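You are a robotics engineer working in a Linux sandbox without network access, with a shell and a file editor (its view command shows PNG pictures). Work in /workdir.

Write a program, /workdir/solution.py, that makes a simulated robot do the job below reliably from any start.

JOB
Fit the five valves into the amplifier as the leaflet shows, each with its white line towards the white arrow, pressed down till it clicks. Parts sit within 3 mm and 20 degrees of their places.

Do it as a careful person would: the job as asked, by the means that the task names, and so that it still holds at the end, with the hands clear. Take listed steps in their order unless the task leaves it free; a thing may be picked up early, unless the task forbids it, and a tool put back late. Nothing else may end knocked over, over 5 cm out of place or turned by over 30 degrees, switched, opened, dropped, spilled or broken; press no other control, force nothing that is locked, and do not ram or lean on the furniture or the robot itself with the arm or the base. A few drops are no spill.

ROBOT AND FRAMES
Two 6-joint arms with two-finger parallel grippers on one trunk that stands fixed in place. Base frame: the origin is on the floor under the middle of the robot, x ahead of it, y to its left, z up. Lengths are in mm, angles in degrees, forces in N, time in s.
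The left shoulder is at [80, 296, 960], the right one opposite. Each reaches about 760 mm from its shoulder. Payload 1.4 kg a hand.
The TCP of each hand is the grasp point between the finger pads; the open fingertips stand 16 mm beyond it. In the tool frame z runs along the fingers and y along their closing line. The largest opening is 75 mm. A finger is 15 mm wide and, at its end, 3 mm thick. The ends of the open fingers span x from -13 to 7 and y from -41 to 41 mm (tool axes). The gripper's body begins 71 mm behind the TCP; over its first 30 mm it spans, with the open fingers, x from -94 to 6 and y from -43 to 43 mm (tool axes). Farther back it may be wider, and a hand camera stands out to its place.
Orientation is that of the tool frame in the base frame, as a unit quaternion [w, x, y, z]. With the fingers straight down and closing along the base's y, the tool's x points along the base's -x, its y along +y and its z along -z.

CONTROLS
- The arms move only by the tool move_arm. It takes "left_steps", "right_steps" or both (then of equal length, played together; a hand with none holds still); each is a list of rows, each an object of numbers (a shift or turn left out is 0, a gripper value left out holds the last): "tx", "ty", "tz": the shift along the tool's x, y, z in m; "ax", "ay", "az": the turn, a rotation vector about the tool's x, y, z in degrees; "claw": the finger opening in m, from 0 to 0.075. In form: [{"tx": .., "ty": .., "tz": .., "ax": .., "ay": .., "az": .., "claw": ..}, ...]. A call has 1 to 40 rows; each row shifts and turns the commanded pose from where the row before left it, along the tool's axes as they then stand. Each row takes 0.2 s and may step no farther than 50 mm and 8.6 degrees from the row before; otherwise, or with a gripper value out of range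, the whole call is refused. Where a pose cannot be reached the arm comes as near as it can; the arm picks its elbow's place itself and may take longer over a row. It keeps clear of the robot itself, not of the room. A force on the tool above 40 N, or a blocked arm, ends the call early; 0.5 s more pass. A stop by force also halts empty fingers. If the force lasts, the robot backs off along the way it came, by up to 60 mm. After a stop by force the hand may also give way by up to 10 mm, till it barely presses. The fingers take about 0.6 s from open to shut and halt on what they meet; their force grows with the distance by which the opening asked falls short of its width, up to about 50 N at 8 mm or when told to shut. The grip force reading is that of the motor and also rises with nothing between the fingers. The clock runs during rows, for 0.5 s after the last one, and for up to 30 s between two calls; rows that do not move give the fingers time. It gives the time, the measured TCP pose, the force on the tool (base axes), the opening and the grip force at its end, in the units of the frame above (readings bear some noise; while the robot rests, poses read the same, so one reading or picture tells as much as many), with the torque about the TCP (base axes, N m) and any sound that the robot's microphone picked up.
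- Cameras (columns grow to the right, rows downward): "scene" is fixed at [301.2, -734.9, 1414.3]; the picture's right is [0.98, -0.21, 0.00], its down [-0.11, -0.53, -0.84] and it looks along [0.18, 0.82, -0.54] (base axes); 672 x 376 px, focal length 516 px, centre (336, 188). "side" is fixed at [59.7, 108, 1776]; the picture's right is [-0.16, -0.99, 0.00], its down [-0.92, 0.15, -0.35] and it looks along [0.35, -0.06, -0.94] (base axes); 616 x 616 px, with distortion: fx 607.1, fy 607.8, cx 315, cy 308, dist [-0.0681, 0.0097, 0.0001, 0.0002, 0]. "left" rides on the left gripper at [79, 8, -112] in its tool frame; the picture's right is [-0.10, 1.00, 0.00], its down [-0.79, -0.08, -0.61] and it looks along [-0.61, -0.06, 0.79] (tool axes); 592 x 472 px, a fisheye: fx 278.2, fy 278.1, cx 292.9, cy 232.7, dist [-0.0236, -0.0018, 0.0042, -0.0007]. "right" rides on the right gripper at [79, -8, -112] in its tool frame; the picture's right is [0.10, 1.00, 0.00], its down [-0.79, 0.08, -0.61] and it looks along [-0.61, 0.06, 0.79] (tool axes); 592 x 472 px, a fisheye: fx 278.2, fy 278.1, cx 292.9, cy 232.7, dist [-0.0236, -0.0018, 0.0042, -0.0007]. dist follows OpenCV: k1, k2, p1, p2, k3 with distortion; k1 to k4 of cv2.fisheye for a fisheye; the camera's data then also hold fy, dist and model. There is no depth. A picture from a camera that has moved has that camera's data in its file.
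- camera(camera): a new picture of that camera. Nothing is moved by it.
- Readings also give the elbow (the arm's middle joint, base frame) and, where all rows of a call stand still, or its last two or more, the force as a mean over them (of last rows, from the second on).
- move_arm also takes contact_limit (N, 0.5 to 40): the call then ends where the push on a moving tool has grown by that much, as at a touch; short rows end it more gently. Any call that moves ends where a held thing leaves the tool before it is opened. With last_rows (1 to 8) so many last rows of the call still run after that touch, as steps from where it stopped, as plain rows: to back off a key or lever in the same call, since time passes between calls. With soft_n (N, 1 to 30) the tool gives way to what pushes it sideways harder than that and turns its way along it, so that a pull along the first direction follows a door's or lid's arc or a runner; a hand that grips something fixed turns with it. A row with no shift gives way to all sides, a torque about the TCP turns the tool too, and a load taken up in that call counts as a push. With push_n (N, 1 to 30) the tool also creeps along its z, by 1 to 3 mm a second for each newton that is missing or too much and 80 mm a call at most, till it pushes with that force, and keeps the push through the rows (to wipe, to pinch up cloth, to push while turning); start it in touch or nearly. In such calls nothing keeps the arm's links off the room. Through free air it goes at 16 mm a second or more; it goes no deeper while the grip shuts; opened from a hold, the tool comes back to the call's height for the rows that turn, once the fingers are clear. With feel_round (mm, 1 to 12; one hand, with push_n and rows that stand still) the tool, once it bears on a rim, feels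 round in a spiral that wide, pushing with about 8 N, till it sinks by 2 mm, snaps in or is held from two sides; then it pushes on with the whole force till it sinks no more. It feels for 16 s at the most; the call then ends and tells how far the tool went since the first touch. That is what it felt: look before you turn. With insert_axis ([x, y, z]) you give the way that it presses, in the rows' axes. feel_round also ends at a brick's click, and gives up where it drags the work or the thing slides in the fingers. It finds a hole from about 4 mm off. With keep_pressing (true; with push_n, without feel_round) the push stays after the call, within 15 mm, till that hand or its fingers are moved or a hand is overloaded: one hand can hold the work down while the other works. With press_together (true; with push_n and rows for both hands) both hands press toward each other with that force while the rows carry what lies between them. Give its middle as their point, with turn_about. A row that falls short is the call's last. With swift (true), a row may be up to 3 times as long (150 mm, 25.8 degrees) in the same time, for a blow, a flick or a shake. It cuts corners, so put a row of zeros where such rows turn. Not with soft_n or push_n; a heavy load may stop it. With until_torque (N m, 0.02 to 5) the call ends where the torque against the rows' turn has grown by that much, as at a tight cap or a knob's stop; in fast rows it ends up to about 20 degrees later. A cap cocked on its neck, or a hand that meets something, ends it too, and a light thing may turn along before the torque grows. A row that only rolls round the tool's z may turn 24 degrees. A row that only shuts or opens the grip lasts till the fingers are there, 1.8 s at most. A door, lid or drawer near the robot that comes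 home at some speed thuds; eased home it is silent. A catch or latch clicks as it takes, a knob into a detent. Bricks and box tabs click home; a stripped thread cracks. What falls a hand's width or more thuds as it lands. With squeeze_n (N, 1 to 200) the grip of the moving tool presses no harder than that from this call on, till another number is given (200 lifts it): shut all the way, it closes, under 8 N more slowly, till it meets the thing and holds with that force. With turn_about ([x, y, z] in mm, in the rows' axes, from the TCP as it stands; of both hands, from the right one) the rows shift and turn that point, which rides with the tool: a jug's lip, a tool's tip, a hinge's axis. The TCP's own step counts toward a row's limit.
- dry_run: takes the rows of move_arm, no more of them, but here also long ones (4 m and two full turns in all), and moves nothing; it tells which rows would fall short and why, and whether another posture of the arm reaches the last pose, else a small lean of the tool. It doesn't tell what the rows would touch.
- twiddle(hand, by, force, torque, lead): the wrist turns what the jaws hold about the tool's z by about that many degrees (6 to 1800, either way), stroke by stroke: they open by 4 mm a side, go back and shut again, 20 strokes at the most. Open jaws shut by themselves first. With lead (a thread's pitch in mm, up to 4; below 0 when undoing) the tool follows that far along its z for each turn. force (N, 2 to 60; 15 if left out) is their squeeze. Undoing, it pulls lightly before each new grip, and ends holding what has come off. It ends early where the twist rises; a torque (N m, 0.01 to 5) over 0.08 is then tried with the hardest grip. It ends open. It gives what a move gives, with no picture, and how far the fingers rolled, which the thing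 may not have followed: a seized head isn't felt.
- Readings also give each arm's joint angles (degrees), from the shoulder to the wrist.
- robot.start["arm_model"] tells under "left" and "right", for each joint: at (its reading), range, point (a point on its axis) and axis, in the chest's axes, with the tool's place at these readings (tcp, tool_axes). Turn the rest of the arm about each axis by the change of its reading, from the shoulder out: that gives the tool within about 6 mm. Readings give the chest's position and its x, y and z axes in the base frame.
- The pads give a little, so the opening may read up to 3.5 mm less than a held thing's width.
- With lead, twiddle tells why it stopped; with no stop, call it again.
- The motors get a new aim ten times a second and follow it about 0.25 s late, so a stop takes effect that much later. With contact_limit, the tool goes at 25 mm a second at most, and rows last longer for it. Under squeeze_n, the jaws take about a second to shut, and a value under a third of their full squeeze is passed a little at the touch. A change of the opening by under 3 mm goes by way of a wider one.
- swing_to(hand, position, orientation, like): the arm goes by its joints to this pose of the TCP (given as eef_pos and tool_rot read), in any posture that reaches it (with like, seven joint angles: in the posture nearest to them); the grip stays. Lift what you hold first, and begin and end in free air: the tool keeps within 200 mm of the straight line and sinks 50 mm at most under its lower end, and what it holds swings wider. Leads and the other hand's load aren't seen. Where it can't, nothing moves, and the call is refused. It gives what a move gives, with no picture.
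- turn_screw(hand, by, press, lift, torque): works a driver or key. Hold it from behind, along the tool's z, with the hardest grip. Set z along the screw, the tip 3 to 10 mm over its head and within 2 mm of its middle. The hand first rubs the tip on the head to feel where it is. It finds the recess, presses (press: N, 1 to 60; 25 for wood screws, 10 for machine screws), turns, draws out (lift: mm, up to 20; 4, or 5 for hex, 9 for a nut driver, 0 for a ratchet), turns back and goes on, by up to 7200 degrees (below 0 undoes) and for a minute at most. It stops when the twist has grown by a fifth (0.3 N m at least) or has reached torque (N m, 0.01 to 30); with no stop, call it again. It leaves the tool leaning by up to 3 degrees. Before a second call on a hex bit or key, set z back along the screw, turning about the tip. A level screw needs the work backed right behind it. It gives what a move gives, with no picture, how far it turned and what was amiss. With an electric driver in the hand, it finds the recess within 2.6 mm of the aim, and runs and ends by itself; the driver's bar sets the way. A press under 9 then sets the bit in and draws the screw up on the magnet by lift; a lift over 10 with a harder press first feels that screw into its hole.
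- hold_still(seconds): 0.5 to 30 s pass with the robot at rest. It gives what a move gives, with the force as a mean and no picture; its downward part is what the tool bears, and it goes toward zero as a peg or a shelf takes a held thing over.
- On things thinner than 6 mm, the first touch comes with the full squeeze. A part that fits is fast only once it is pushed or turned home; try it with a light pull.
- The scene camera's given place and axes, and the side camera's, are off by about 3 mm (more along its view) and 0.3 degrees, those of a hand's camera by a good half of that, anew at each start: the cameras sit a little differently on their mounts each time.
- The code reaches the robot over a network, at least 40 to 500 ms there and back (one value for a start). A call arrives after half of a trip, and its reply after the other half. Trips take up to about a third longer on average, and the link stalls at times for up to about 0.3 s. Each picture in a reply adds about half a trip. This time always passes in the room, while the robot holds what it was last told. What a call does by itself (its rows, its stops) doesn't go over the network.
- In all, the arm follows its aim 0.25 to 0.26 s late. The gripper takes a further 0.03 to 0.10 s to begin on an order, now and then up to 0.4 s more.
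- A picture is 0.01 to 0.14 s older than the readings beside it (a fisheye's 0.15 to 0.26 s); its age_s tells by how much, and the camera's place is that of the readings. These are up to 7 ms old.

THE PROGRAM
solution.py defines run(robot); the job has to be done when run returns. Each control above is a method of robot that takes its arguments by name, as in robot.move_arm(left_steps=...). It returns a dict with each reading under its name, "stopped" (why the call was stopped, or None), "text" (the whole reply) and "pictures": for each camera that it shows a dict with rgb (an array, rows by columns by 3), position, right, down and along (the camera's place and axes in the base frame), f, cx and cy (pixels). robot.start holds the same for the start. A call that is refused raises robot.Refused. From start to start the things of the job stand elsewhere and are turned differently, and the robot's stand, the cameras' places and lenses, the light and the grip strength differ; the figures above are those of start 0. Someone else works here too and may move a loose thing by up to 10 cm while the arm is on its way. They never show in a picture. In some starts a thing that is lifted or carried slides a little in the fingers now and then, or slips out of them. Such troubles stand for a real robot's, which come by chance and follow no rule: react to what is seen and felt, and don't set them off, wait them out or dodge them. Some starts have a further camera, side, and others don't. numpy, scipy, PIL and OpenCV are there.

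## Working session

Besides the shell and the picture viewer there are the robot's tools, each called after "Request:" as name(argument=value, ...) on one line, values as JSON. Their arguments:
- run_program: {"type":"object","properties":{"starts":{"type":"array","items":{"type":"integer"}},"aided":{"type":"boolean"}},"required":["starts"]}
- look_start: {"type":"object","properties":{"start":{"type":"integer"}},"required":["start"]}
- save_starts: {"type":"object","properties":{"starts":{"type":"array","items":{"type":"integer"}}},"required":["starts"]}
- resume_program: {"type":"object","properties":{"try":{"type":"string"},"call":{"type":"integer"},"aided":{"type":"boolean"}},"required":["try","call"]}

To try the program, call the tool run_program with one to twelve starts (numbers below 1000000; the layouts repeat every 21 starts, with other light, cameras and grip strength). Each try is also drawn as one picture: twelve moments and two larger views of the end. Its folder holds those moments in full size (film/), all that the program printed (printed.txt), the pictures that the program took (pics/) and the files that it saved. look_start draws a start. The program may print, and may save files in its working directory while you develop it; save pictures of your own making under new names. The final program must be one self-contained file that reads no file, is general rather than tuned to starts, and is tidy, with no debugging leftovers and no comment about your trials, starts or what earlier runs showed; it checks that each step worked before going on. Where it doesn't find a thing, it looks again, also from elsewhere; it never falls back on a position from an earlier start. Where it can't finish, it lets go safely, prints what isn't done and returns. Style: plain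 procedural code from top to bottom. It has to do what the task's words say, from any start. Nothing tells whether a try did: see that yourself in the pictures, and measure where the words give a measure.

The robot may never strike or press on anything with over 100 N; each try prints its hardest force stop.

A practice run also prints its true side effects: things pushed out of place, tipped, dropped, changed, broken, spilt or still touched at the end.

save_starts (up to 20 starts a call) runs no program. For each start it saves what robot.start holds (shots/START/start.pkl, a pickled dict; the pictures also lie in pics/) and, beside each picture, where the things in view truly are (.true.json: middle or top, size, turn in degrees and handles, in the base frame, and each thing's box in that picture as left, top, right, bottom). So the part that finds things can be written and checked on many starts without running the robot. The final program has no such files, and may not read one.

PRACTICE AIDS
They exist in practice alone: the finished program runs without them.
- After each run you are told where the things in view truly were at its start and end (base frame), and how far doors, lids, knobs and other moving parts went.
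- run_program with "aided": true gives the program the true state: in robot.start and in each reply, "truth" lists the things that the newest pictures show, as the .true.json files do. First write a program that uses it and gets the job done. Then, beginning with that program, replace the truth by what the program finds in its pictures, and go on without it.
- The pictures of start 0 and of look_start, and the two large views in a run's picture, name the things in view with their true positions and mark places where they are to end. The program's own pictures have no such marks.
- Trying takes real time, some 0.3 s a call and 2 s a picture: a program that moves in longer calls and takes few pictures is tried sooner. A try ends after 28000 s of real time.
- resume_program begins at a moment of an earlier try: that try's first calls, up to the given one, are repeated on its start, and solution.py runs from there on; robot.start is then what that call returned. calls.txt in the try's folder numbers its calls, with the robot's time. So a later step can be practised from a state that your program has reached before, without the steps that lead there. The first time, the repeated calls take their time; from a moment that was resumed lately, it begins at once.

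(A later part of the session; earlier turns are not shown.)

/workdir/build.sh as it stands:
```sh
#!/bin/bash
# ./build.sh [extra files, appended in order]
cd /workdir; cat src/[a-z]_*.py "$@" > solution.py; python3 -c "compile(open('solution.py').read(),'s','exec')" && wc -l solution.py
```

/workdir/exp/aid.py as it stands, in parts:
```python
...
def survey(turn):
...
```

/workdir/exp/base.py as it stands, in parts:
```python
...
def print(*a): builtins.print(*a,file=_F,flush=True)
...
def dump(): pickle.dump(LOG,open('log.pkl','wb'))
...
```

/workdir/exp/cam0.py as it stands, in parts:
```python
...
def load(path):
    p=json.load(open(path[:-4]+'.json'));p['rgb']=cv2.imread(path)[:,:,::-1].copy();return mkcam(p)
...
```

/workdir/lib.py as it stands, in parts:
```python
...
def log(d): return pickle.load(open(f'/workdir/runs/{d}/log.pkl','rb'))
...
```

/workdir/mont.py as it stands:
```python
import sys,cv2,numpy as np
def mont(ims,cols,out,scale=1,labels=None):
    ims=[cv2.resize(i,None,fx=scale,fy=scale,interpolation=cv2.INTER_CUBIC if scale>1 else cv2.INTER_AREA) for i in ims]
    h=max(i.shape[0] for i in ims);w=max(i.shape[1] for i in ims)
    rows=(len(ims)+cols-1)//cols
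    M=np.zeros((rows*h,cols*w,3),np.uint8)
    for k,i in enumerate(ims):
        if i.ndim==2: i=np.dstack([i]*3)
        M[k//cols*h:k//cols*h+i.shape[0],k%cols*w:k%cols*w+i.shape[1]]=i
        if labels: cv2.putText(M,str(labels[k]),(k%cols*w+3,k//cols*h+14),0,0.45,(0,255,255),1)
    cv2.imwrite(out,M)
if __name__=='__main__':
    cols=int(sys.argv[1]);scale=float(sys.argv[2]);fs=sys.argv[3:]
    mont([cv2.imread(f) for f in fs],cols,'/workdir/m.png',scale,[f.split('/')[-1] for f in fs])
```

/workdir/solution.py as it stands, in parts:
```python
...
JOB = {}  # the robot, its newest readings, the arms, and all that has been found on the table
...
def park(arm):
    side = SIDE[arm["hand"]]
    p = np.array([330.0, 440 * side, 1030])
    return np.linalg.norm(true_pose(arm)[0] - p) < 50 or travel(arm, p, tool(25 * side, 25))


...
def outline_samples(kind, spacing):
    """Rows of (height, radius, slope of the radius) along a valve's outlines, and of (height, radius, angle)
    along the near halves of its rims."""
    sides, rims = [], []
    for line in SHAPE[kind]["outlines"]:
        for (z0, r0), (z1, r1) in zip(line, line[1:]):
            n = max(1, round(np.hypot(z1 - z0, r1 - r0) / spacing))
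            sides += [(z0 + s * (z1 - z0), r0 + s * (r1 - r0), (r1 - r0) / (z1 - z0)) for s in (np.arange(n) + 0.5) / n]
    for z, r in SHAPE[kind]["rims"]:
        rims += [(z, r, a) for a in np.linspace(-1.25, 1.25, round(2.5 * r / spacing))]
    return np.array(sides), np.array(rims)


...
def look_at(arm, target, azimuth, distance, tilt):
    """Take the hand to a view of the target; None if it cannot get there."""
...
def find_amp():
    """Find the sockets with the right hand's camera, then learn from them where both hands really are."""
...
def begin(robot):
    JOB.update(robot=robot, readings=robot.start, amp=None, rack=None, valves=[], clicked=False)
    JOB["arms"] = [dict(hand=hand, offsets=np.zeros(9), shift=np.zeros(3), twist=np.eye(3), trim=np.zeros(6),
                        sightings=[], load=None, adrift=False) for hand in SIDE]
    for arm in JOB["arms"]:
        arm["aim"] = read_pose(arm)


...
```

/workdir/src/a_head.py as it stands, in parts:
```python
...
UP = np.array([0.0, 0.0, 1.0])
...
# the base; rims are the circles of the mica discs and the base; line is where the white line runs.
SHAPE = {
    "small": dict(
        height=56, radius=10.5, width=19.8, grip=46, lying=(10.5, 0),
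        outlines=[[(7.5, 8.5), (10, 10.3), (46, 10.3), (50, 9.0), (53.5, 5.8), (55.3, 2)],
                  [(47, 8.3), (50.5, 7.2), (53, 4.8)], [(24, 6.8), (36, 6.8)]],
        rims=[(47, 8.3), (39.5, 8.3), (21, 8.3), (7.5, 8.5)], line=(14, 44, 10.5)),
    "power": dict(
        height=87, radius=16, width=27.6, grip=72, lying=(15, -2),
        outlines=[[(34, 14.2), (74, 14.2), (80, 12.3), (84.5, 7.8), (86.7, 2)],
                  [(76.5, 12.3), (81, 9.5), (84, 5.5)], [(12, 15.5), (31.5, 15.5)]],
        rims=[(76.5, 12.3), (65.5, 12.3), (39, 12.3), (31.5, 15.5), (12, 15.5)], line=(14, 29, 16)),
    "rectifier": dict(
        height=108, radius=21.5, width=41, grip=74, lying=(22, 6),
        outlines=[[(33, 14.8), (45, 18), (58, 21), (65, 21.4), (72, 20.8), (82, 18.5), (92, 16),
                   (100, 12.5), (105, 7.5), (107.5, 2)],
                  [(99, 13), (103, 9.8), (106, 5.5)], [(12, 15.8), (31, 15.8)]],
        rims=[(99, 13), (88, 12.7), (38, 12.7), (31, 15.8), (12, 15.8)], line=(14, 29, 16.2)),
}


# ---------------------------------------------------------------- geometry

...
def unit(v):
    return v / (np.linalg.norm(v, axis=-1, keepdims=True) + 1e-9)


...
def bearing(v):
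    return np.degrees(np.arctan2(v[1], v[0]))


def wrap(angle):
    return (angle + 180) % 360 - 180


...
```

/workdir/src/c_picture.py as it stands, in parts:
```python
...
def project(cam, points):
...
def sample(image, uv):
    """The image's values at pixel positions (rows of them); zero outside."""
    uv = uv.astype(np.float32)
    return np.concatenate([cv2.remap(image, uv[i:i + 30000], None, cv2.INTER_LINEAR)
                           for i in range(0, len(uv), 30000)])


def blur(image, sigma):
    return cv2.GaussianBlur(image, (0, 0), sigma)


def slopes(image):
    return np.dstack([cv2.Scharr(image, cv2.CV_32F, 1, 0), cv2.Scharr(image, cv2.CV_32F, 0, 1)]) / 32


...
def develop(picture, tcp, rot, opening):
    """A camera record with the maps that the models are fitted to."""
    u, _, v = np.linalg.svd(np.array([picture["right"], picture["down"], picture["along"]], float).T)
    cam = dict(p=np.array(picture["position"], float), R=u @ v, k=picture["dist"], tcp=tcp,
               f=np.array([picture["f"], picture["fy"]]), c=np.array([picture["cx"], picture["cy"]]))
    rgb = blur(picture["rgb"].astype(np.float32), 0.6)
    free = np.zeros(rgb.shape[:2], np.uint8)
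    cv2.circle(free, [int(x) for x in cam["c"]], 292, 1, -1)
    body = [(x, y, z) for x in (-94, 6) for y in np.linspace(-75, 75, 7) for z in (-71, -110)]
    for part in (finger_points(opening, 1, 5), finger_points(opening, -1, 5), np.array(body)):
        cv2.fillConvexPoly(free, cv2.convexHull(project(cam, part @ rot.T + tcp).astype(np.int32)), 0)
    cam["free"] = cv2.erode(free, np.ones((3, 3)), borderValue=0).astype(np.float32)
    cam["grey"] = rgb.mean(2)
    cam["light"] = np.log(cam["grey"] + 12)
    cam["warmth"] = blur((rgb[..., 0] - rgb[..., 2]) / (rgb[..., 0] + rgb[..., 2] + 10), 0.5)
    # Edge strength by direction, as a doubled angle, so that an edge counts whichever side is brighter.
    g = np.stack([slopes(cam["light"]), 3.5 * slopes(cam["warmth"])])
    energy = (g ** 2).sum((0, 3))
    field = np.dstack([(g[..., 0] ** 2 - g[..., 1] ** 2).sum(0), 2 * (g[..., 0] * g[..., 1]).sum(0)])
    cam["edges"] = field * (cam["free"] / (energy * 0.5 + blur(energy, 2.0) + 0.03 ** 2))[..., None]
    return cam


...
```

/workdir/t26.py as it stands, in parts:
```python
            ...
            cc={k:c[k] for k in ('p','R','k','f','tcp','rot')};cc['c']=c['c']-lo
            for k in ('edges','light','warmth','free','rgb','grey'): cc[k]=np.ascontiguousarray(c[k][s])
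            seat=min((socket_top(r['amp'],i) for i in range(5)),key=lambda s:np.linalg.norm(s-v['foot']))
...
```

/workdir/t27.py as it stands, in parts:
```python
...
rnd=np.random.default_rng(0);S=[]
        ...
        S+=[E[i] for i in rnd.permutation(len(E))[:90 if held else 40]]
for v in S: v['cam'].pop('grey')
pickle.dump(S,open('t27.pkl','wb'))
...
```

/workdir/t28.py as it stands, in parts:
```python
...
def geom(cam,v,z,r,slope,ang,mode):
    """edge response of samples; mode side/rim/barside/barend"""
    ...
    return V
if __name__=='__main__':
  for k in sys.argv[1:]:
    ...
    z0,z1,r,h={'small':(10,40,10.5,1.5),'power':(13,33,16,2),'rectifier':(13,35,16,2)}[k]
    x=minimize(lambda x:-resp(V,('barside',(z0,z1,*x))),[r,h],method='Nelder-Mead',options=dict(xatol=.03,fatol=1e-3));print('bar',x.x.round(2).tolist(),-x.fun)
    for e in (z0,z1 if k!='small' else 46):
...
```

```bash
cd /workdir; python3 - <<'E'
import re
s=open('src/c_picture.py').read()
s=s.replace('''    g = np.stack([slopes(cam["light"]), 3.5 * slopes(cam["warmth"])])
''','''    level = ((cam["grey"] + 12) / blur(cam["grey"] + 12, 2.0))[..., None]
    g = np.stack([slopes(cam["light"]) * level, 3.5 * slopes(cam["warmth"]) * level ** 2])
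''')
s=s.replace('''    cam["grey"] = rgb.mean(2)
''','''    cam["clear"] = cv2.erode(cam["free"], np.ones((7, 7)))
    cam["grey"] = rgb.mean(2)
''')
open('src/c_picture.py','w').write(s)
s=open('src/a_head.py').read()
i=s.index('SHAPE = {');j=s.index('# ---------------------------------------------------------------- geometry')
s=s[:i]+'''SHAPE = {
    "small": dict(
        height=56, radius=10.5, width=19.8, grip=46, lying=(10.5, 0), line=(9.3, 42, 10.3, 1.4),
        outlines=[[(9, 10.7), (46, 10.7), (50, 9.6), (54, 6.3)], [(47, 8.6), (50, 7.7), (53, 5.2)], [(21, 6.8), (35, 6.8)]],
        rims=[(46, 8.6), (37.5, 8.8), (18.5, 8.8), (8, 9)]),
    "power": dict(
        height=87, radius=16, width=27.6, grip=72, lying=(15, -2), line=(12.5, 33.2, 15.8, 2.1),
        outlines=[[(35, 14.4), (75, 14.4), (82, 12), (86, 7)], [(77.5, 12.3), (81, 10.3), (84.5, 6.5)],
                  [(13, 15.4), (33, 15.7)], [(45, 9.3), (60, 9.3)]],
        rims=[(77.5, 12), (66.5, 11.8), (39.5, 12), (33, 14.8), (13, 15.3)]),
    "rectifier": dict(
        height=108, radius=21.5, width=41, grip=74, lying=(22, 6), line=(13, 34.2, 16, 2.1),
        outlines=[[(35, 15.1), (48, 17.7), (62, 20.4), (72, 21.2), (84, 18.7), (94, 16), (101, 13), (107, 7.5)],
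                  [(100, 12.3), (104, 9), (107, 5.2)], [(14, 15.5), (33, 15.5)], [(46, 11.8), (84, 11.6)]],
        rims=[(100.5, 12), (89, 12.7), (40, 11.5), (34, 14.8), (14, 15.6)]),
}


'''+s[j:]
open('src/a_head.py','w').write(s)
E
cat > src/d_valve.py <<'E'


# ---------------------------------------------------------------- valves in pictures

def outline_samples(kind, spacing):
    """Rows of (height, radius, slope of the radius) along a valve's outlines, and of (height, radius, angle)
    along the near halves of its rims."""
    sides, rims = [], []
    for line in SHAPE[kind]["outlines"]:
        for (z0, r0), (z1, r1) in zip(line, line[1:]):
            n = max(1, round(np.hypot(z1 - z0, r1 - r0) / spacing))
            sides += [(z0 + s * (z1 - z0), r0 + s * (r1 - r0), (r1 - r0) / (z1 - z0)) for s in (np.arange(n) + 0.5) / n]
    for z, r in SHAPE[kind]["rims"]:
        rims += [(z, r, a) for a in np.linspace(-1.3, 1.3, round(3.5 * r / spacing))]
    return np.array(sides), np.array(rims)


def body_edges(cam, kind, feet, axes, spacing):
    """Points on a valve's edges, the edges' directions there and whether they show, for many poses at once."""
    sides, rims = outline_samples(kind, spacing)
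    height = ((cam["p"] - feet) * axes).sum(1, keepdims=True)
    level = cam["p"] - feet - height * axes
    towards, feet, axes = unit(level)[:, None], feet[:, None], axes[:, None]
    cosine = (sides[:, 1] + sides[:, 2] * (height - sides[:, 0])) / np.linalg.norm(level, axis=1, keepdims=True)
    edge = np.arccos(np.clip(cosine, -1, 1))
    angle = np.hstack([edge, -edge, np.tile(rims[:, 2], (len(feet), 1))])[..., None]
    z, r, slope = np.vstack([sides, sides, rims]).T[..., None]
    out = np.cos(angle) * towards + np.sin(angle) * np.cross(axes, towards)
    points, n = feet + z * axes + r * out, 2 * len(sides)
    along = np.hstack([np.cross(out - slope * axes, points - cam["p"])[:, :n], np.cross(axes, out[:, n:])])
    return points, unit(along), np.hstack([np.abs(cosine) < 1] * 2 + [np.ones((len(feet), len(rims)))])


def line_edges(kind, feet, axes, lines):
    """The same for the sides and ends of the white line."""
    low, high, radius, half = SHAPE[kind]["line"]
    rows = [(z, y, 1) for z in np.linspace(low + 1.5, high - 1.5, 10) for y in (-half, half)]
    rows += [(z, y, 0) for z in ((low, low) if kind == "small" else (low, high)) for y in (-half / 2, 0, half / 2)]
    z, y, upright = np.array(rows).T[..., None]
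    axes, across = axes[:, None], np.cross(axes, lines)[:, None]
    points = (feet + radius * lines)[:, None] + z * axes + y * across
    return points, upright * axes + (1 - upright) * across, np.ones(points.shape[:2])


def edge_match(cam, field, points, along):
    """Where points lie in the picture, and how well it shows edges of the given directions there."""
    uv = project(cam, points)
    e, (x, y) = sample(field, uv), np.moveaxis(unit(project(cam, points + 0.1 * along) - uv), -1, 0)
    return uv, e[..., 0] * (y * y - x * x) - e[..., 1] * 2 * x * y


def fit_valve(cam, kind, foot, axis, spread, lean, line=None):
    """The foot, axis and line near a guess that fit the picture best, and how well. spread (mm) and lean
    (degrees) hold, as three rows each, the directions in which the guess may be off, and by how much."""
    random, middle = np.random.default_rng(0), 0.6 * SHAPE[kind]["height"]
    mean, scatter, lines = np.zeros(7), np.eye(7), None
    for count, softness in [(1500, 1.6), (400, 1.2), (300, 0.8)] + [(200, 0.6)] * 2 + [(150, 0.5)] * 7:
        x = mean + random.standard_normal((count, 7)) @ scatter
        axes = unit(axis + np.cross(np.radians(x[:, 3:6] @ lean), axis))
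        feet = foot + middle * (axis - axes) + x[:, :3] @ spread
        edges = [body_edges(cam, kind, feet, axes, 2.5)]
        if line is not None:
            lines = unit(np.cross(np.cross(axes, line + 0.1 * x[:, 6:] * np.cross(axis, line)), axes))
            edges.append(line_edges(kind, feet, axes, lines))
        points, along, shown = map(np.hstack, zip(*edges))
        uv, match = edge_match(cam, blur(cam["edges"], softness), points, along)
        clear = sample(cam["clear"], uv.mean(0)[None])
        score = (match * shown * clear).sum(1) / max(clear.sum(), 0.5 * clear.size)
        best = np.argsort(0.002 * (x ** 2).sum(1) - score)[:20]
        mean = x[best[:8]].mean(0)
        scatter = np.linalg.cholesky(1.3 * np.cov(x[best].T) + 0.15 * scatter.T @ scatter).T
    return feet[best[:8]].mean(0), unit(axes[best[:8]].mean(0)), line if line is None else unit(lines[best[:8]].mean(0)), score[best[0]]
E
sed -i "s/for k in ('edges','light','warmth','free','rgb','grey')/for k in ('edges','light','warmth','free','rgb','clear')/" t26.py; sed -i "s/^for v in S: v\['cam'\].pop('grey')//" t27.py; python3 t26.py >/dev/null; python3 t27.py; rm t26.pkl
cat > t29.py <<'E'
from lib import *
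from multiprocessing import Pool
import json,os
S=pickle.load(open('t27.pkl','rb'))
def frame(v):
    d=unit(v['centre']-v['cam']['p']);r=unit(np.cross(d,UP));return r,np.cross(r,d),d
def one(a):
    i,shape,depth,lean=a;SHAPE.update(shape);v=S[i];c=v['cam'];r,u,d=frame(v);rnd=np.random.default_rng(i)
    line=v['line'] if v['line']@unit((c['p']-v['foot'])*(1,1,0))>.5 else None
    off=rnd.normal(0,1,3)*(1,1,depth/2)@np.array([r,u,d]) if depth>2 else 0
    return fit_valve(c,v['kind'],v['foot']+off,UP,np.array([r*1.5,u*1.5,d*depth]),np.eye(3)*lean,line)
def fits(k,depth,lean,held=None,maxtilt=1):
    I=[i for i,v in enumerate(S) if v['kind']==k and v['tilt']<=maxtilt and (held is None or bool(v['held'])==held)]
    with Pool(2) as p: return I,p.map(one,[(i,SHAPE,depth,lean) for i in I])
def report(k,I,F):
    H=SHAPE[k]['height'];G={}
    for i,(f,a,l,s) in zip(I,F):
        v=S[i];r,u,d=frame(v);fw=unit(d*(1,1,0));c=f+a*H/2-(v['foot']+UP*H/2)
        G.setdefault((v['run'][-2:],v['hand'][0],bool(v['held'])),[]).append([c@r,c@u,c@d,np.degrees(a@r),np.degrees(a@fw),(f-v['foot'])@r,(f-v['foot'])@fw,0 if l is None else wrap(bearing(l)-bearing(v['line'])),s*10])
    print(k,'centre r u d | lean r fw | foot r fw | roll score')
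    for g,L in sorted(G.items()):
        if len(L)>2: print(g,len(L),np.median(L,0),np.std(L,0))
    A=np.vstack(list(G.values()));print('all',np.median(A,0),np.std(A,0));return A
if __name__=='__main__':
    for k in sys.argv[1:]: report(k,*fits(k,5,2))
E
time python3 t29.py small power rectifier
```

```text
small centre r u d | lean r fw | foot r fw | roll score
('70', 'l', False) 12 [ 0.   0.  -0.8  0.2 -1.7 -0.   0.3  1.8  4.8] [0.2 0.2 1.8 0.6 1.1 0.3 1.5 1.9 0.5]
('70', 'r', False) 10 [-0.4  0.1  1.7 -0.7 -1.1 -0.1  1.5  0.9  4.2] [0.1 0.6 2.1 0.7 1.4 0.3 1.2 2.  0.1]
('70', 'r', True) 11 [-0.4  0.1  0.6 -0.5 -1.8 -0.5  1.6  0.1  3.5] [0.3 0.2 1.9 0.7 1.8 0.5 1.5 2.7 0.3]
('72', 'l', True) 13 [ 0.  -0.1  1.4 -0.5  0.2  0.3  1.2  0.1  4.2] [0.2 0.3 1.1 0.6 1.2 0.5 1.1 0.4 0.4]
('76', 'l', False) 10 [-0.3 -0.5  1.2 -0.9 -0.4  0.2  1.1 -0.2  4.3] [2.1 0.8 2.6 1.2 0.9 2.6 2.  0.8 0.3]
('76', 'l', True) 21 [-0.1 -0.3  1.8 -0.3  1.   0.1  1.6  0.   4.5] [0.3 0.5 1.  0.8 1.4 0.5 0.9 1.7 0.3]
('76', 'r', False) 4 [ 0.   0.1 -1.5 -0.9 -1.8  0.3 -0.2  1.5  4.7] [0.4 0.1 0.7 0.4 0.3 0.4 0.4 0.4 0.2]
('79', 'r', False) 4 [-0.2 -0.2  1.3 -0.9  1.7  0.2 -0.2  1.4  4.5] [0.  0.2 0.6 0.1 0.9 0.1 0.4 0.3 0.2]
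('80', 'r', True) 14 [-0.5 -0.1 -0.1 -0.7  0.5  0.  -0.3  1.1  5. ] [0.4 0.4 1.2 0.6 0.8 0.4 0.9 2.1 0.5]
all [-0.2 -0.   1.  -0.5 -0.2 -0.   0.8  0.3  4.4] [0.7 0.5 1.9 0.7 1.6 0.9 1.4 1.9 0.5]
power centre r u d | lean r fw | foot r fw | roll score
('70', 'r', False) 7 [ 0.4  1.  -1.3 -1.3  1.9  0.9 -1.5 -0.6  5.4] [0.4 0.8 1.8 0.7 1.4 0.3 0.9 0.9 0.1]
('70', 'r', True) 23 [ 0.1  0.1  0.2  0.2  0.7 -0.1 -0.1 -0.6  5.7] [0.4 0.7 1.7 0.7 1.  0.6 0.8 1.  0.2]
('76', 'r', False) 25 [ 0.3 -0.2 -0.7 -0.1  0.3  0.4 -1.3  0.2  5.7] [0.9 1.  3.3 0.6 1.2 1.2 1.9 1.1 1. ]
('76', 'r', True) 36 [-0.1  0.4 -1.8 -0.2 -0.8  0.1 -0.6  0.4  5.9] [0.5 0.4 1.  0.8 0.5 0.5 0.7 1.2 0.4]
('79', 'r', False) 6 [ 0.1 -0.3  0.5  0.1  2.2  0.1 -1.4 -0.5  5.3] [0.6 0.6 1.4 0.8 0.5 0.1 0.8 0.8 0.1]
('79', 'r', True) 5 [-0.6  0.3 -1.5 -0.7 -0.5  0.  -0.6  1.7  5.6] [0.4 0.4 2.1 0.5 0.2 0.3 1.9 0.7 0.4]
all [ 0.1  0.2 -1.3 -0.1 -0.4  0.2 -0.7 -0.   5.7] [0.6 0.7 2.2 0.7 1.3 0.8 1.3 1.2 0.6]
rectifier centre r u d | lean r fw | foot r fw | roll score
('70', 'r', False) 5 [ -6.4   1.2 -11.3   1.4   0.2  -7.6  -8.9  -0.    5.6] [2.1 0.8 2.2 2.4 0.6 3.9 0.9 3.5 1.5]
('70', 'r', True) 27 [ 0.1  0.1  2.  -0.1  2.6  0.1 -0.6 -0.7  6. ] [0.4 0.4 0.6 0.3 0.6 0.4 0.7 0.4 0.2]
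('76', 'r', False) 7 [ 0.4 -0.8 -1.2 -0.4  0.2  0.8 -1.7  0.4  5.8] [2.4 0.3 4.4 0.6 0.3 2.8 3.3 0.4 0.3]
('76', 'r', True) 17 [ 0.   0.2  0.2 -0.1  0.7  0.3 -0.7  0.   6.2] [0.5 0.6 0.7 0.5 0.6 0.7 0.5 0.5 0.3]
('79', 'l', False) 12 [-0.  -2.  -2.4  1.1 -1.8 -1.1 -1.7 -0.4  5.4] [0.1 0.2 0.8 0.1 0.4 0.1 0.5 0.3 0.1]
('79', 'r', True) 5 [ 0.6  0.2  1.8  0.3  1.   0.2  0.9 -0.6  5.9] [0.3 0.2 0.6 0.3 0.4 0.4 0.4 0.3 0.2]
all [ 0.  -0.   0.5 -0.   1.   0.1 -0.9 -0.4  6. ] [1.8 1.  3.9 0.9 1.5 2.2 2.5 1.2 0.6]
real	0m45.291s
user	1m14.391s
sys	0m10.677s
```

```bash
cd /workdir; cat > t30.py <<'E'
from t29 import *
import t29
from t28 import geom
from scipy.optimize import minimize
def tight(a):
    i,shape=a;SHAPE.update(shape);v=S[i];c=v['cam'];r,u,d=frame(v);H=SHAPE[v['kind']]['height']
    line=v['line'] if v['line']@unit((c['p']-v['foot'])*(1,1,0))>.5 else None
    return fit_valve(c,v['kind'],v['foot'],UP,np.array([r*.5,u*.2,d*.12]),np.eye(3)*.3,line)
def resp(V,t,p):
    out=[]
    for v in V:
        c=v['cam']
        if t=='side':
            (z0,r0),(z1,r1)=p;s=(np.arange(6)+.5)/6;x=geom(c,v,z0+s*(z1-z0),r0+s*(r1-r0),np.full(6,(r1-r0)/(z1-z0)),None,'side')
        if t=='rim':
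            a=np.linspace(-1.3,1.3,14);x=geom(c,v,np.full(14,p[0]),np.full(14,p[1]),None,a,'rim')
        if t in('barside','barend'):
            if v['line0'] is None: continue
            if t=='barside': z=np.tile(np.linspace(p[0]+2,p[1]-2,6),2);x=geom(c,v,z,np.full(12,p[2]),None,np.repeat([-p[3],p[3]],6),t)
            else: x=geom(c,v,np.full(3,p[0]),np.full(3,p[1]),None,np.array([-.7,0,.7]),t)
        out.append(x.mean())
    return np.mean(out)
def nm(f,x,lim):
    x=np.array(x,float);r=minimize(lambda d:-f(x+d)+.02*((d/lim)**2).sum(),0*x,method='Nelder-Mead',options=dict(initial_simplex=np.vstack([0*x,np.eye(len(x))*.3]),xatol=.04,fatol=1e-3,maxfev=70));return x+r.x,f(x+r.x)
for k in sys.argv[1:]:
    I,F=fits(k,5,2);H=SHAPE[k]['height']
    I=[i for i,f in zip(I,F) if np.linalg.norm(f[0]-S[i]['foot'])<3.5];sh=SHAPE[k]
    for it in range(2):
        with Pool(2) as p: F=p.map(tight,[(i,SHAPE) for i in I])
        V=[dict(S[i],foot=f[0],axis=f[1],line=S[i]['line'] if f[2] is None else f[2],line0=f[2]) for i,f in zip(I,F)]
        for v in V: v['cam']['F']=blur(v['cam']['edges'],.5)
        info=[]
        for n,pl in enumerate(sh['outlines']):
            z=[p[0] for p in pl];seg=lambda r:[resp(V[::2],'side',((z[j],r[j]),(z[j+1],r[j+1]))) for j in range(len(z)-1)]
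            r=np.array([p[1] for p in pl],float)
            for j in range(len(z)):
                def f(x):
                    q=r.copy();q[j]=x[0];return np.mean([resp(V[::2],'side',((z[m],q[m]),(z[m+1],q[m+1]))) for m in (j-1,j) if 0<=m<len(z)-1])
                r[j]=nm(f,[r[j]],.7)[0][0]
            sh['outlines'][n]=[(a,round(float(b),1)) for a,b in zip(z,r)];info.append([round(float(x),2) for x in seg(r)])
        for n,p in enumerate(sh['rims']):
            x,s=nm(lambda x:resp(V,'rim',x),p,1.);sh['rims'][n]=tuple(x.round(1).tolist());info.append(round(float(s),2))
        z0,z1,r,h=sh['line'];(r,h),s=nm(lambda x:resp(V,'barside',(z0,z1,*x)),(r,h),1.);(z0,),s0=nm(lambda x:resp(V,'barend',(x[0],r)),[z0],1.);s1=0
        if k!='small': (z1,),s1=nm(lambda x:resp(V,'barend',(x[0],r)),[z1],1.)
        sh['line']=tuple(round(float(x),1) for x in (z0,z1,r,h))
    print(k,sh,'\n',info,round(s,2),round(s0,2),round(s1,2));json.dump(sh,open(f'/tmp/{k}.json','w'))
    report(k,*fits(k,5,2,True))
E
time python3 t30.py small power rectifier
```

```text
small {'height': 56, 'radius': 10.5, 'width': 19.8, 'grip': 46, 'lying': (10.5, 0), 'line': (9.2, 42.0, 10.1, 1.3), 'outlines': [[(9, 10.6), (46, 10.4), (50, 9.8), (54, 7.4)], [(47, 8.4), (50, 7.8), (53, 4.8)], [(21, 7.0), (35, 6.9)]], 'rims': [(45.6, 9.1), (37.5, 8.8), (18.8, 8.9), (7.5, 8.5)]} 
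 [[0.43, 0.26, 0.27], [0.25, 0.22], [0.41], 0.15, 0.19, 0.26, 0.23] 0.77 0.41 0
small centre r u d | lean r fw | foot r fw | roll score
('70', 'r', True) 11 [-0.5  0.1 -2.1 -0.2 -1.5 -0.3 -0.9  0.   3.7] [0.3 0.3 1.5 1.2 1.2 0.5 1.  3.3 0.3]
('72', 'l', True) 13 [-0.   0.  -0.3 -0.3 -0.   0.2 -0.3  0.   4.2] [0.3 0.3 0.9 0.7 1.2 0.5 1.  0.5 0.3]
('76', 'l', True) 21 [-0.1  0.  -0.6 -0.  -0.1 -0.  -0.6 -0.5  4.5] [0.3 0.4 0.9 0.5 1.2 0.3 0.7 1.7 0.3]
('80', 'r', True) 14 [-0.3  0.2 -2.7 -1.  -1.2  0.2 -1.7  0.9  5.3] [0.3 0.4 1.4 0.6 1.4 0.4 0.7 1.  0.3]
all [-0.2  0.1 -0.8 -0.4 -0.4 -0.  -0.8  0.1  4.4] [0.4 0.4 1.4 0.8 1.3 0.5 1.  2.  0.6]
power {'height': 87, 'radius': 16, 'width': 27.6, 'grip': 72, 'lying': (15, -2), 'line': (12.1, 32.6, 15.9, 2.0), 'outlines': [[(35, 14.6), (75, 14.3), (82, 10.2), (86, 5.6)], [(77.5, 13.0), (81, 10.4), (84.5, 6.6)], [(13, 15.5), (33, 15.9)], [(45, 9.5), (60, 9.4)]], 'rims': [(78.3, 12.1), (66.6, 11.9), (39.4, 12.0), (32.6, 14.3), (13.2, 15.5)]} 
 [[0.4, 0.19, 0.43], [0.29, 0.42], [0.79], [0.54], 0.23, 0.43, 0.5, 0.74, 0.58] 0.86 0.22 0.59
power centre r u d | lean r fw | foot r fw | roll score
('70', 'r', True) 23 [ 0.2  0.2  0.4  0.5  0.3 -0.2 -0.  -0.1  6.1] [0.4 0.7 1.2 0.7 0.9 0.5 0.7 0.9 0.2]
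('76', 'r', True) 36 [-0.1  0.3 -1.  -0.1 -0.5  0.2 -0.1  0.5  6.1] [0.5 0.4 0.8 0.7 0.6 0.4 0.5 1.3 0.4]
('79', 'r', True) 5 [-0.6  0.1 -0.7 -0.8 -0.8 -0.  -0.2  1.5  6. ] [0.4 0.3 1.5 0.6 0.7 0.3 1.7 0.6 0.3]
all [ 0.   0.2 -0.6  0.1 -0.3 -0.  -0.1  0.3  6.1] [0.5 0.5 1.2 0.8 0.8 0.5 0.8 1.2 0.3]
rectifier {'height': 108, 'radius': 21.5, 'width': 41, 'grip': 74, 'lying': (22, 6), 'line': (12.7, 33.5, 16.0, 1.9), 'outlines': [[(35, 14.7), (48, 17.5), (62, 20.6), (72, 21.2), (84, 18.8), (94, 16.4), (101, 11.8), (107, 6.6)], [(100, 12.5), (104, 9.3), (107, 6.4)], [(14, 15.7), (33, 15.7)], [(46, 11.8), (84, 11.6)]], 'rims': [(100.4, 12.0), (89.1, 12.3), (39.8, 11.5), (33.7, 14.6), (13.4, 15.4)]} 
 [[0.62, 0.54, 0.14, 0.13, 0.1, 0.14, 0.73], [0.76, 0.7], [0.74], [0.57], 0.62, 0.16, 0.48, 0.71, 0.51] 0.9 0.41 0.71
rectifier centre r u d | lean r fw | foot r fw | roll score
('70', 'r', True) 27 [ 0.   0.3  0.8 -0.1  1.1  0.1 -0.1 -0.2  6.5] [0.4 0.4 0.5 0.3 0.7 0.4 0.8 0.4 0.2]
('76', 'r', True) 17 [ 0.1  0.2 -0.5 -0.1  0.1  0.2 -0.6  0.7  6.6] [0.5 0.6 0.6 0.5 0.6 0.7 0.5 0.5 0.2]
('79', 'r', True) 5 [ 0.6  0.5  0.4  0.5 -0.3 -0.1  1.  -0.1  6.4] [0.3 0.2 0.4 0.2 0.2 0.3 0.3 0.2 0.1]
all [ 0.1  0.3  0.3 -0.1  0.6  0.1 -0.3  0.1  6.5] [0.4 0.4 0.8 0.4 0.8 0.5 0.7 0.5 0.2]
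real	2m56.460s
user	4m36.702s
sys	0m32.455s
```

```bash
cd /workdir; python3 - <<'E'
s=open('src/a_head.py').read()
i=s.index('SHAPE = {');j=s.index('# ---------------------------------------------------------------- geometry')
s=s[:i]+'''SHAPE = {
    "small": dict(
        height=56, radius=10.5, width=19.8, grip=46, lying=(10.5, 0), line=(9.1, 42, 10.2, 1.35),
        outlines=[[(9, 10.65), (46, 10.5), (50, 9.7), (54, 7)], [(47, 8.5), (50, 7.8), (53, 5)], [(21, 6.95), (35, 6.9)]],
        rims=[(45.8, 8.9), (37.6, 8.8), (18.7, 8.9), (7.5, 8.6)]),
    "power": dict(
        height=87, radius=16, width=27.6, grip=72, lying=(15, -2), line=(12.1, 32.6, 15.9, 2),
        outlines=[[(35, 14.6), (75, 14.3), (82, 11), (86, 5.6)], [(77.5, 13), (81, 10.4), (84.5, 6.6)],
                  [(13, 15.5), (33, 15.9)], [(45, 9.5), (60, 9.4)]],
        rims=[(78.3, 12.1), (66.6, 11.9), (39.4, 12), (32.6, 14.3), (13.2, 15.5)]),
    "rectifier": dict(
        height=108, radius=21.5, width=41, grip=74, lying=(22, 6), line=(12.7, 33.5, 16, 1.9),
        outlines=[[(35, 14.7), (48, 17.5), (62, 20.6), (72, 21.2), (84, 18.8), (94, 16.4), (101, 12.5)],
                  [(100, 12.5), (104, 9.3), (107, 6.4)], [(14, 15.7), (33, 15.7)], [(46, 11.8), (84, 11.6)]],
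        rims=[(100.4, 12), (89.1, 12.3), (39.8, 11.5), (33.7, 14.6), (13.4, 15.4)]),
}


'''+s[j:]
open('src/a_head.py','w').write(s)
E
cat t17.py | head -40; python3 - <<'E'
from lib import *
L=log('014_start42');print([(i,r.get('tag')) for i,r in enumerate(L)]);print(L[0]['all'][:2] if isinstance(L[0]['all'],list) else L[0]['all'].keys())
O=pickle.load(open('t17.pkl','rb'));print(len(O),O[0].keys(),sorted(set((o['d'],o['i']) for o in O))[:20])
E
```

```text
from lib import *
import os
KN={'small':'small','brown':'power','tall ':'rectifier'}
def tpose(t):
    k=KN[t['name'][:5]];H=SHAPE[k]['height']
    a=UP.copy()
    if t['tilt']>45: a=heading(t['yaw']-90)*np.sin(np.radians(t['tilt']))+UP*np.cos(np.radians(t['tilt']))
    return k,np.array(t['centre'])-a*H/2,a
if __name__=='__main__':
  out=[]
  for d in ['013_start16','010_start16','009_start4','014_start42','014_start47','014_start48','014_start50','014_start61']:
    L=log(d);amp=trueamp(d);last=None
    for i,r in enumerate(L[1:]):
        if 'last' not in r or r['tag'] not in('over','look','over spot','down','back','released','touch','open','gripped','lifted','leaflet'): continue
        c=camof(r);q=0
        if np.linalg.norm(c['p']-socket_top(amp,2))<380: c2,q=register(c,amp,60)
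        reg=q>.45 and c2['dbg'][4].mean()>.6
        if reg: c=c2;del c['dbg']
        T=[t for t in r['truth'] if t['name'].endswith('valve')]
        if not T: continue
        t=r.get('target') or min(T,key=lambda t:np.linalg.norm(np.array(t['centre'][:2])-c['tcp'][:2]))
        k,f,a=tpose(t)
        out.append(dict(d=d,i=i+1,tag=r['tag'],reg=reg,t=t,p=c['p'],R=c['R'],tcp=c['tcp']))
  pickle.dump(out,open('t17.pkl','wb'));print(len(out),sum(o['reg'] for o in out))
[(0, ''), (1, ''), (2, ''), (3, 'amp0'), (4, ''), (5, 'amp1'), (6, ''), (7, 'survey'), (8, ''), (9, ''), (10, 'amp0'), (11, ''), (12, 'amp1'), (13, ''), (14, 'survey'), (15, ''), (16, 'survey'), (17, ''), (18, 'survey'), (19, ''), (20, 'survey'), (21, ''), (22, 'look'), (23, ''), (24, ''), (25, 'look'), (26, ''), (27, ''), (28, 'look'), (29, ''), (30, ''), (31, 'look'), (32, ''), (33, ''), (34, 'look'), (35, ''), (36, ''), (37, 'look'), (38, ''), (39, ''), (40, 'look'), (41, ''), (42, 'look'), (43, ''), (44, 'look'), (45, ''), (46, ''), (47, 'look')]
[{'name': 'small preamp valve', 'centre': [401.0, 137.0, 809.0], 'size': [21.0, 21.0, 56.0], 'yaw': -61.0, 'tilt': 0, 'foot_top_z': [781.0, 837.0]}, {'name': 'small preamp valve', 'centre': [394.0, 247.0, 809.0], 'size': [21.0, 21.0, 56.0], 'yaw': -116.0, 'tilt': 0, 'foot_top_z': [781.0, 837.0]}]
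97 dict_keys(['d', 'i', 'tag', 'reg', 't', 'p', 'R', 'tcp']) [('009_start4', 7), ('009_start4', 9), ('009_start4', 11), ('009_start4', 14), ('009_start4', 24), ('009_start4', 26), ('009_start4', 28), ('009_start4', 30), ('009_start4', 37), ('009_start4', 39), ('009_start4', 41), ('009_start4', 44), ('009_start4', 54), ('009_start4', 56), ('009_start4', 58), ('009_start4', 60), ('009_start4', 67), ('009_start4', 69), ('009_start4', 71), ('009_start4', 74)]
```

```bash
cd /workdir; cat > exp/e12.py <<'E'


def run(robot):
    begin(robot)
    if not find_amp(): return
    survey(0)
    for v in JOB['valves']:
        arm = JOB['arms'][0]; az = bearing(middle(v) - (60, 300, 0))
        look_at(arm, middle(v), az, 215, 38)
        look_at(arm, middle(v), az + 35, 215, 5)
    for arm in JOB['arms']: park(arm)
E
./build.sh exp/aid.py exp/e12.py exp/dbg.py; wc -l solution.py
```

```text
1117 solution.py
1117 solution.py
```

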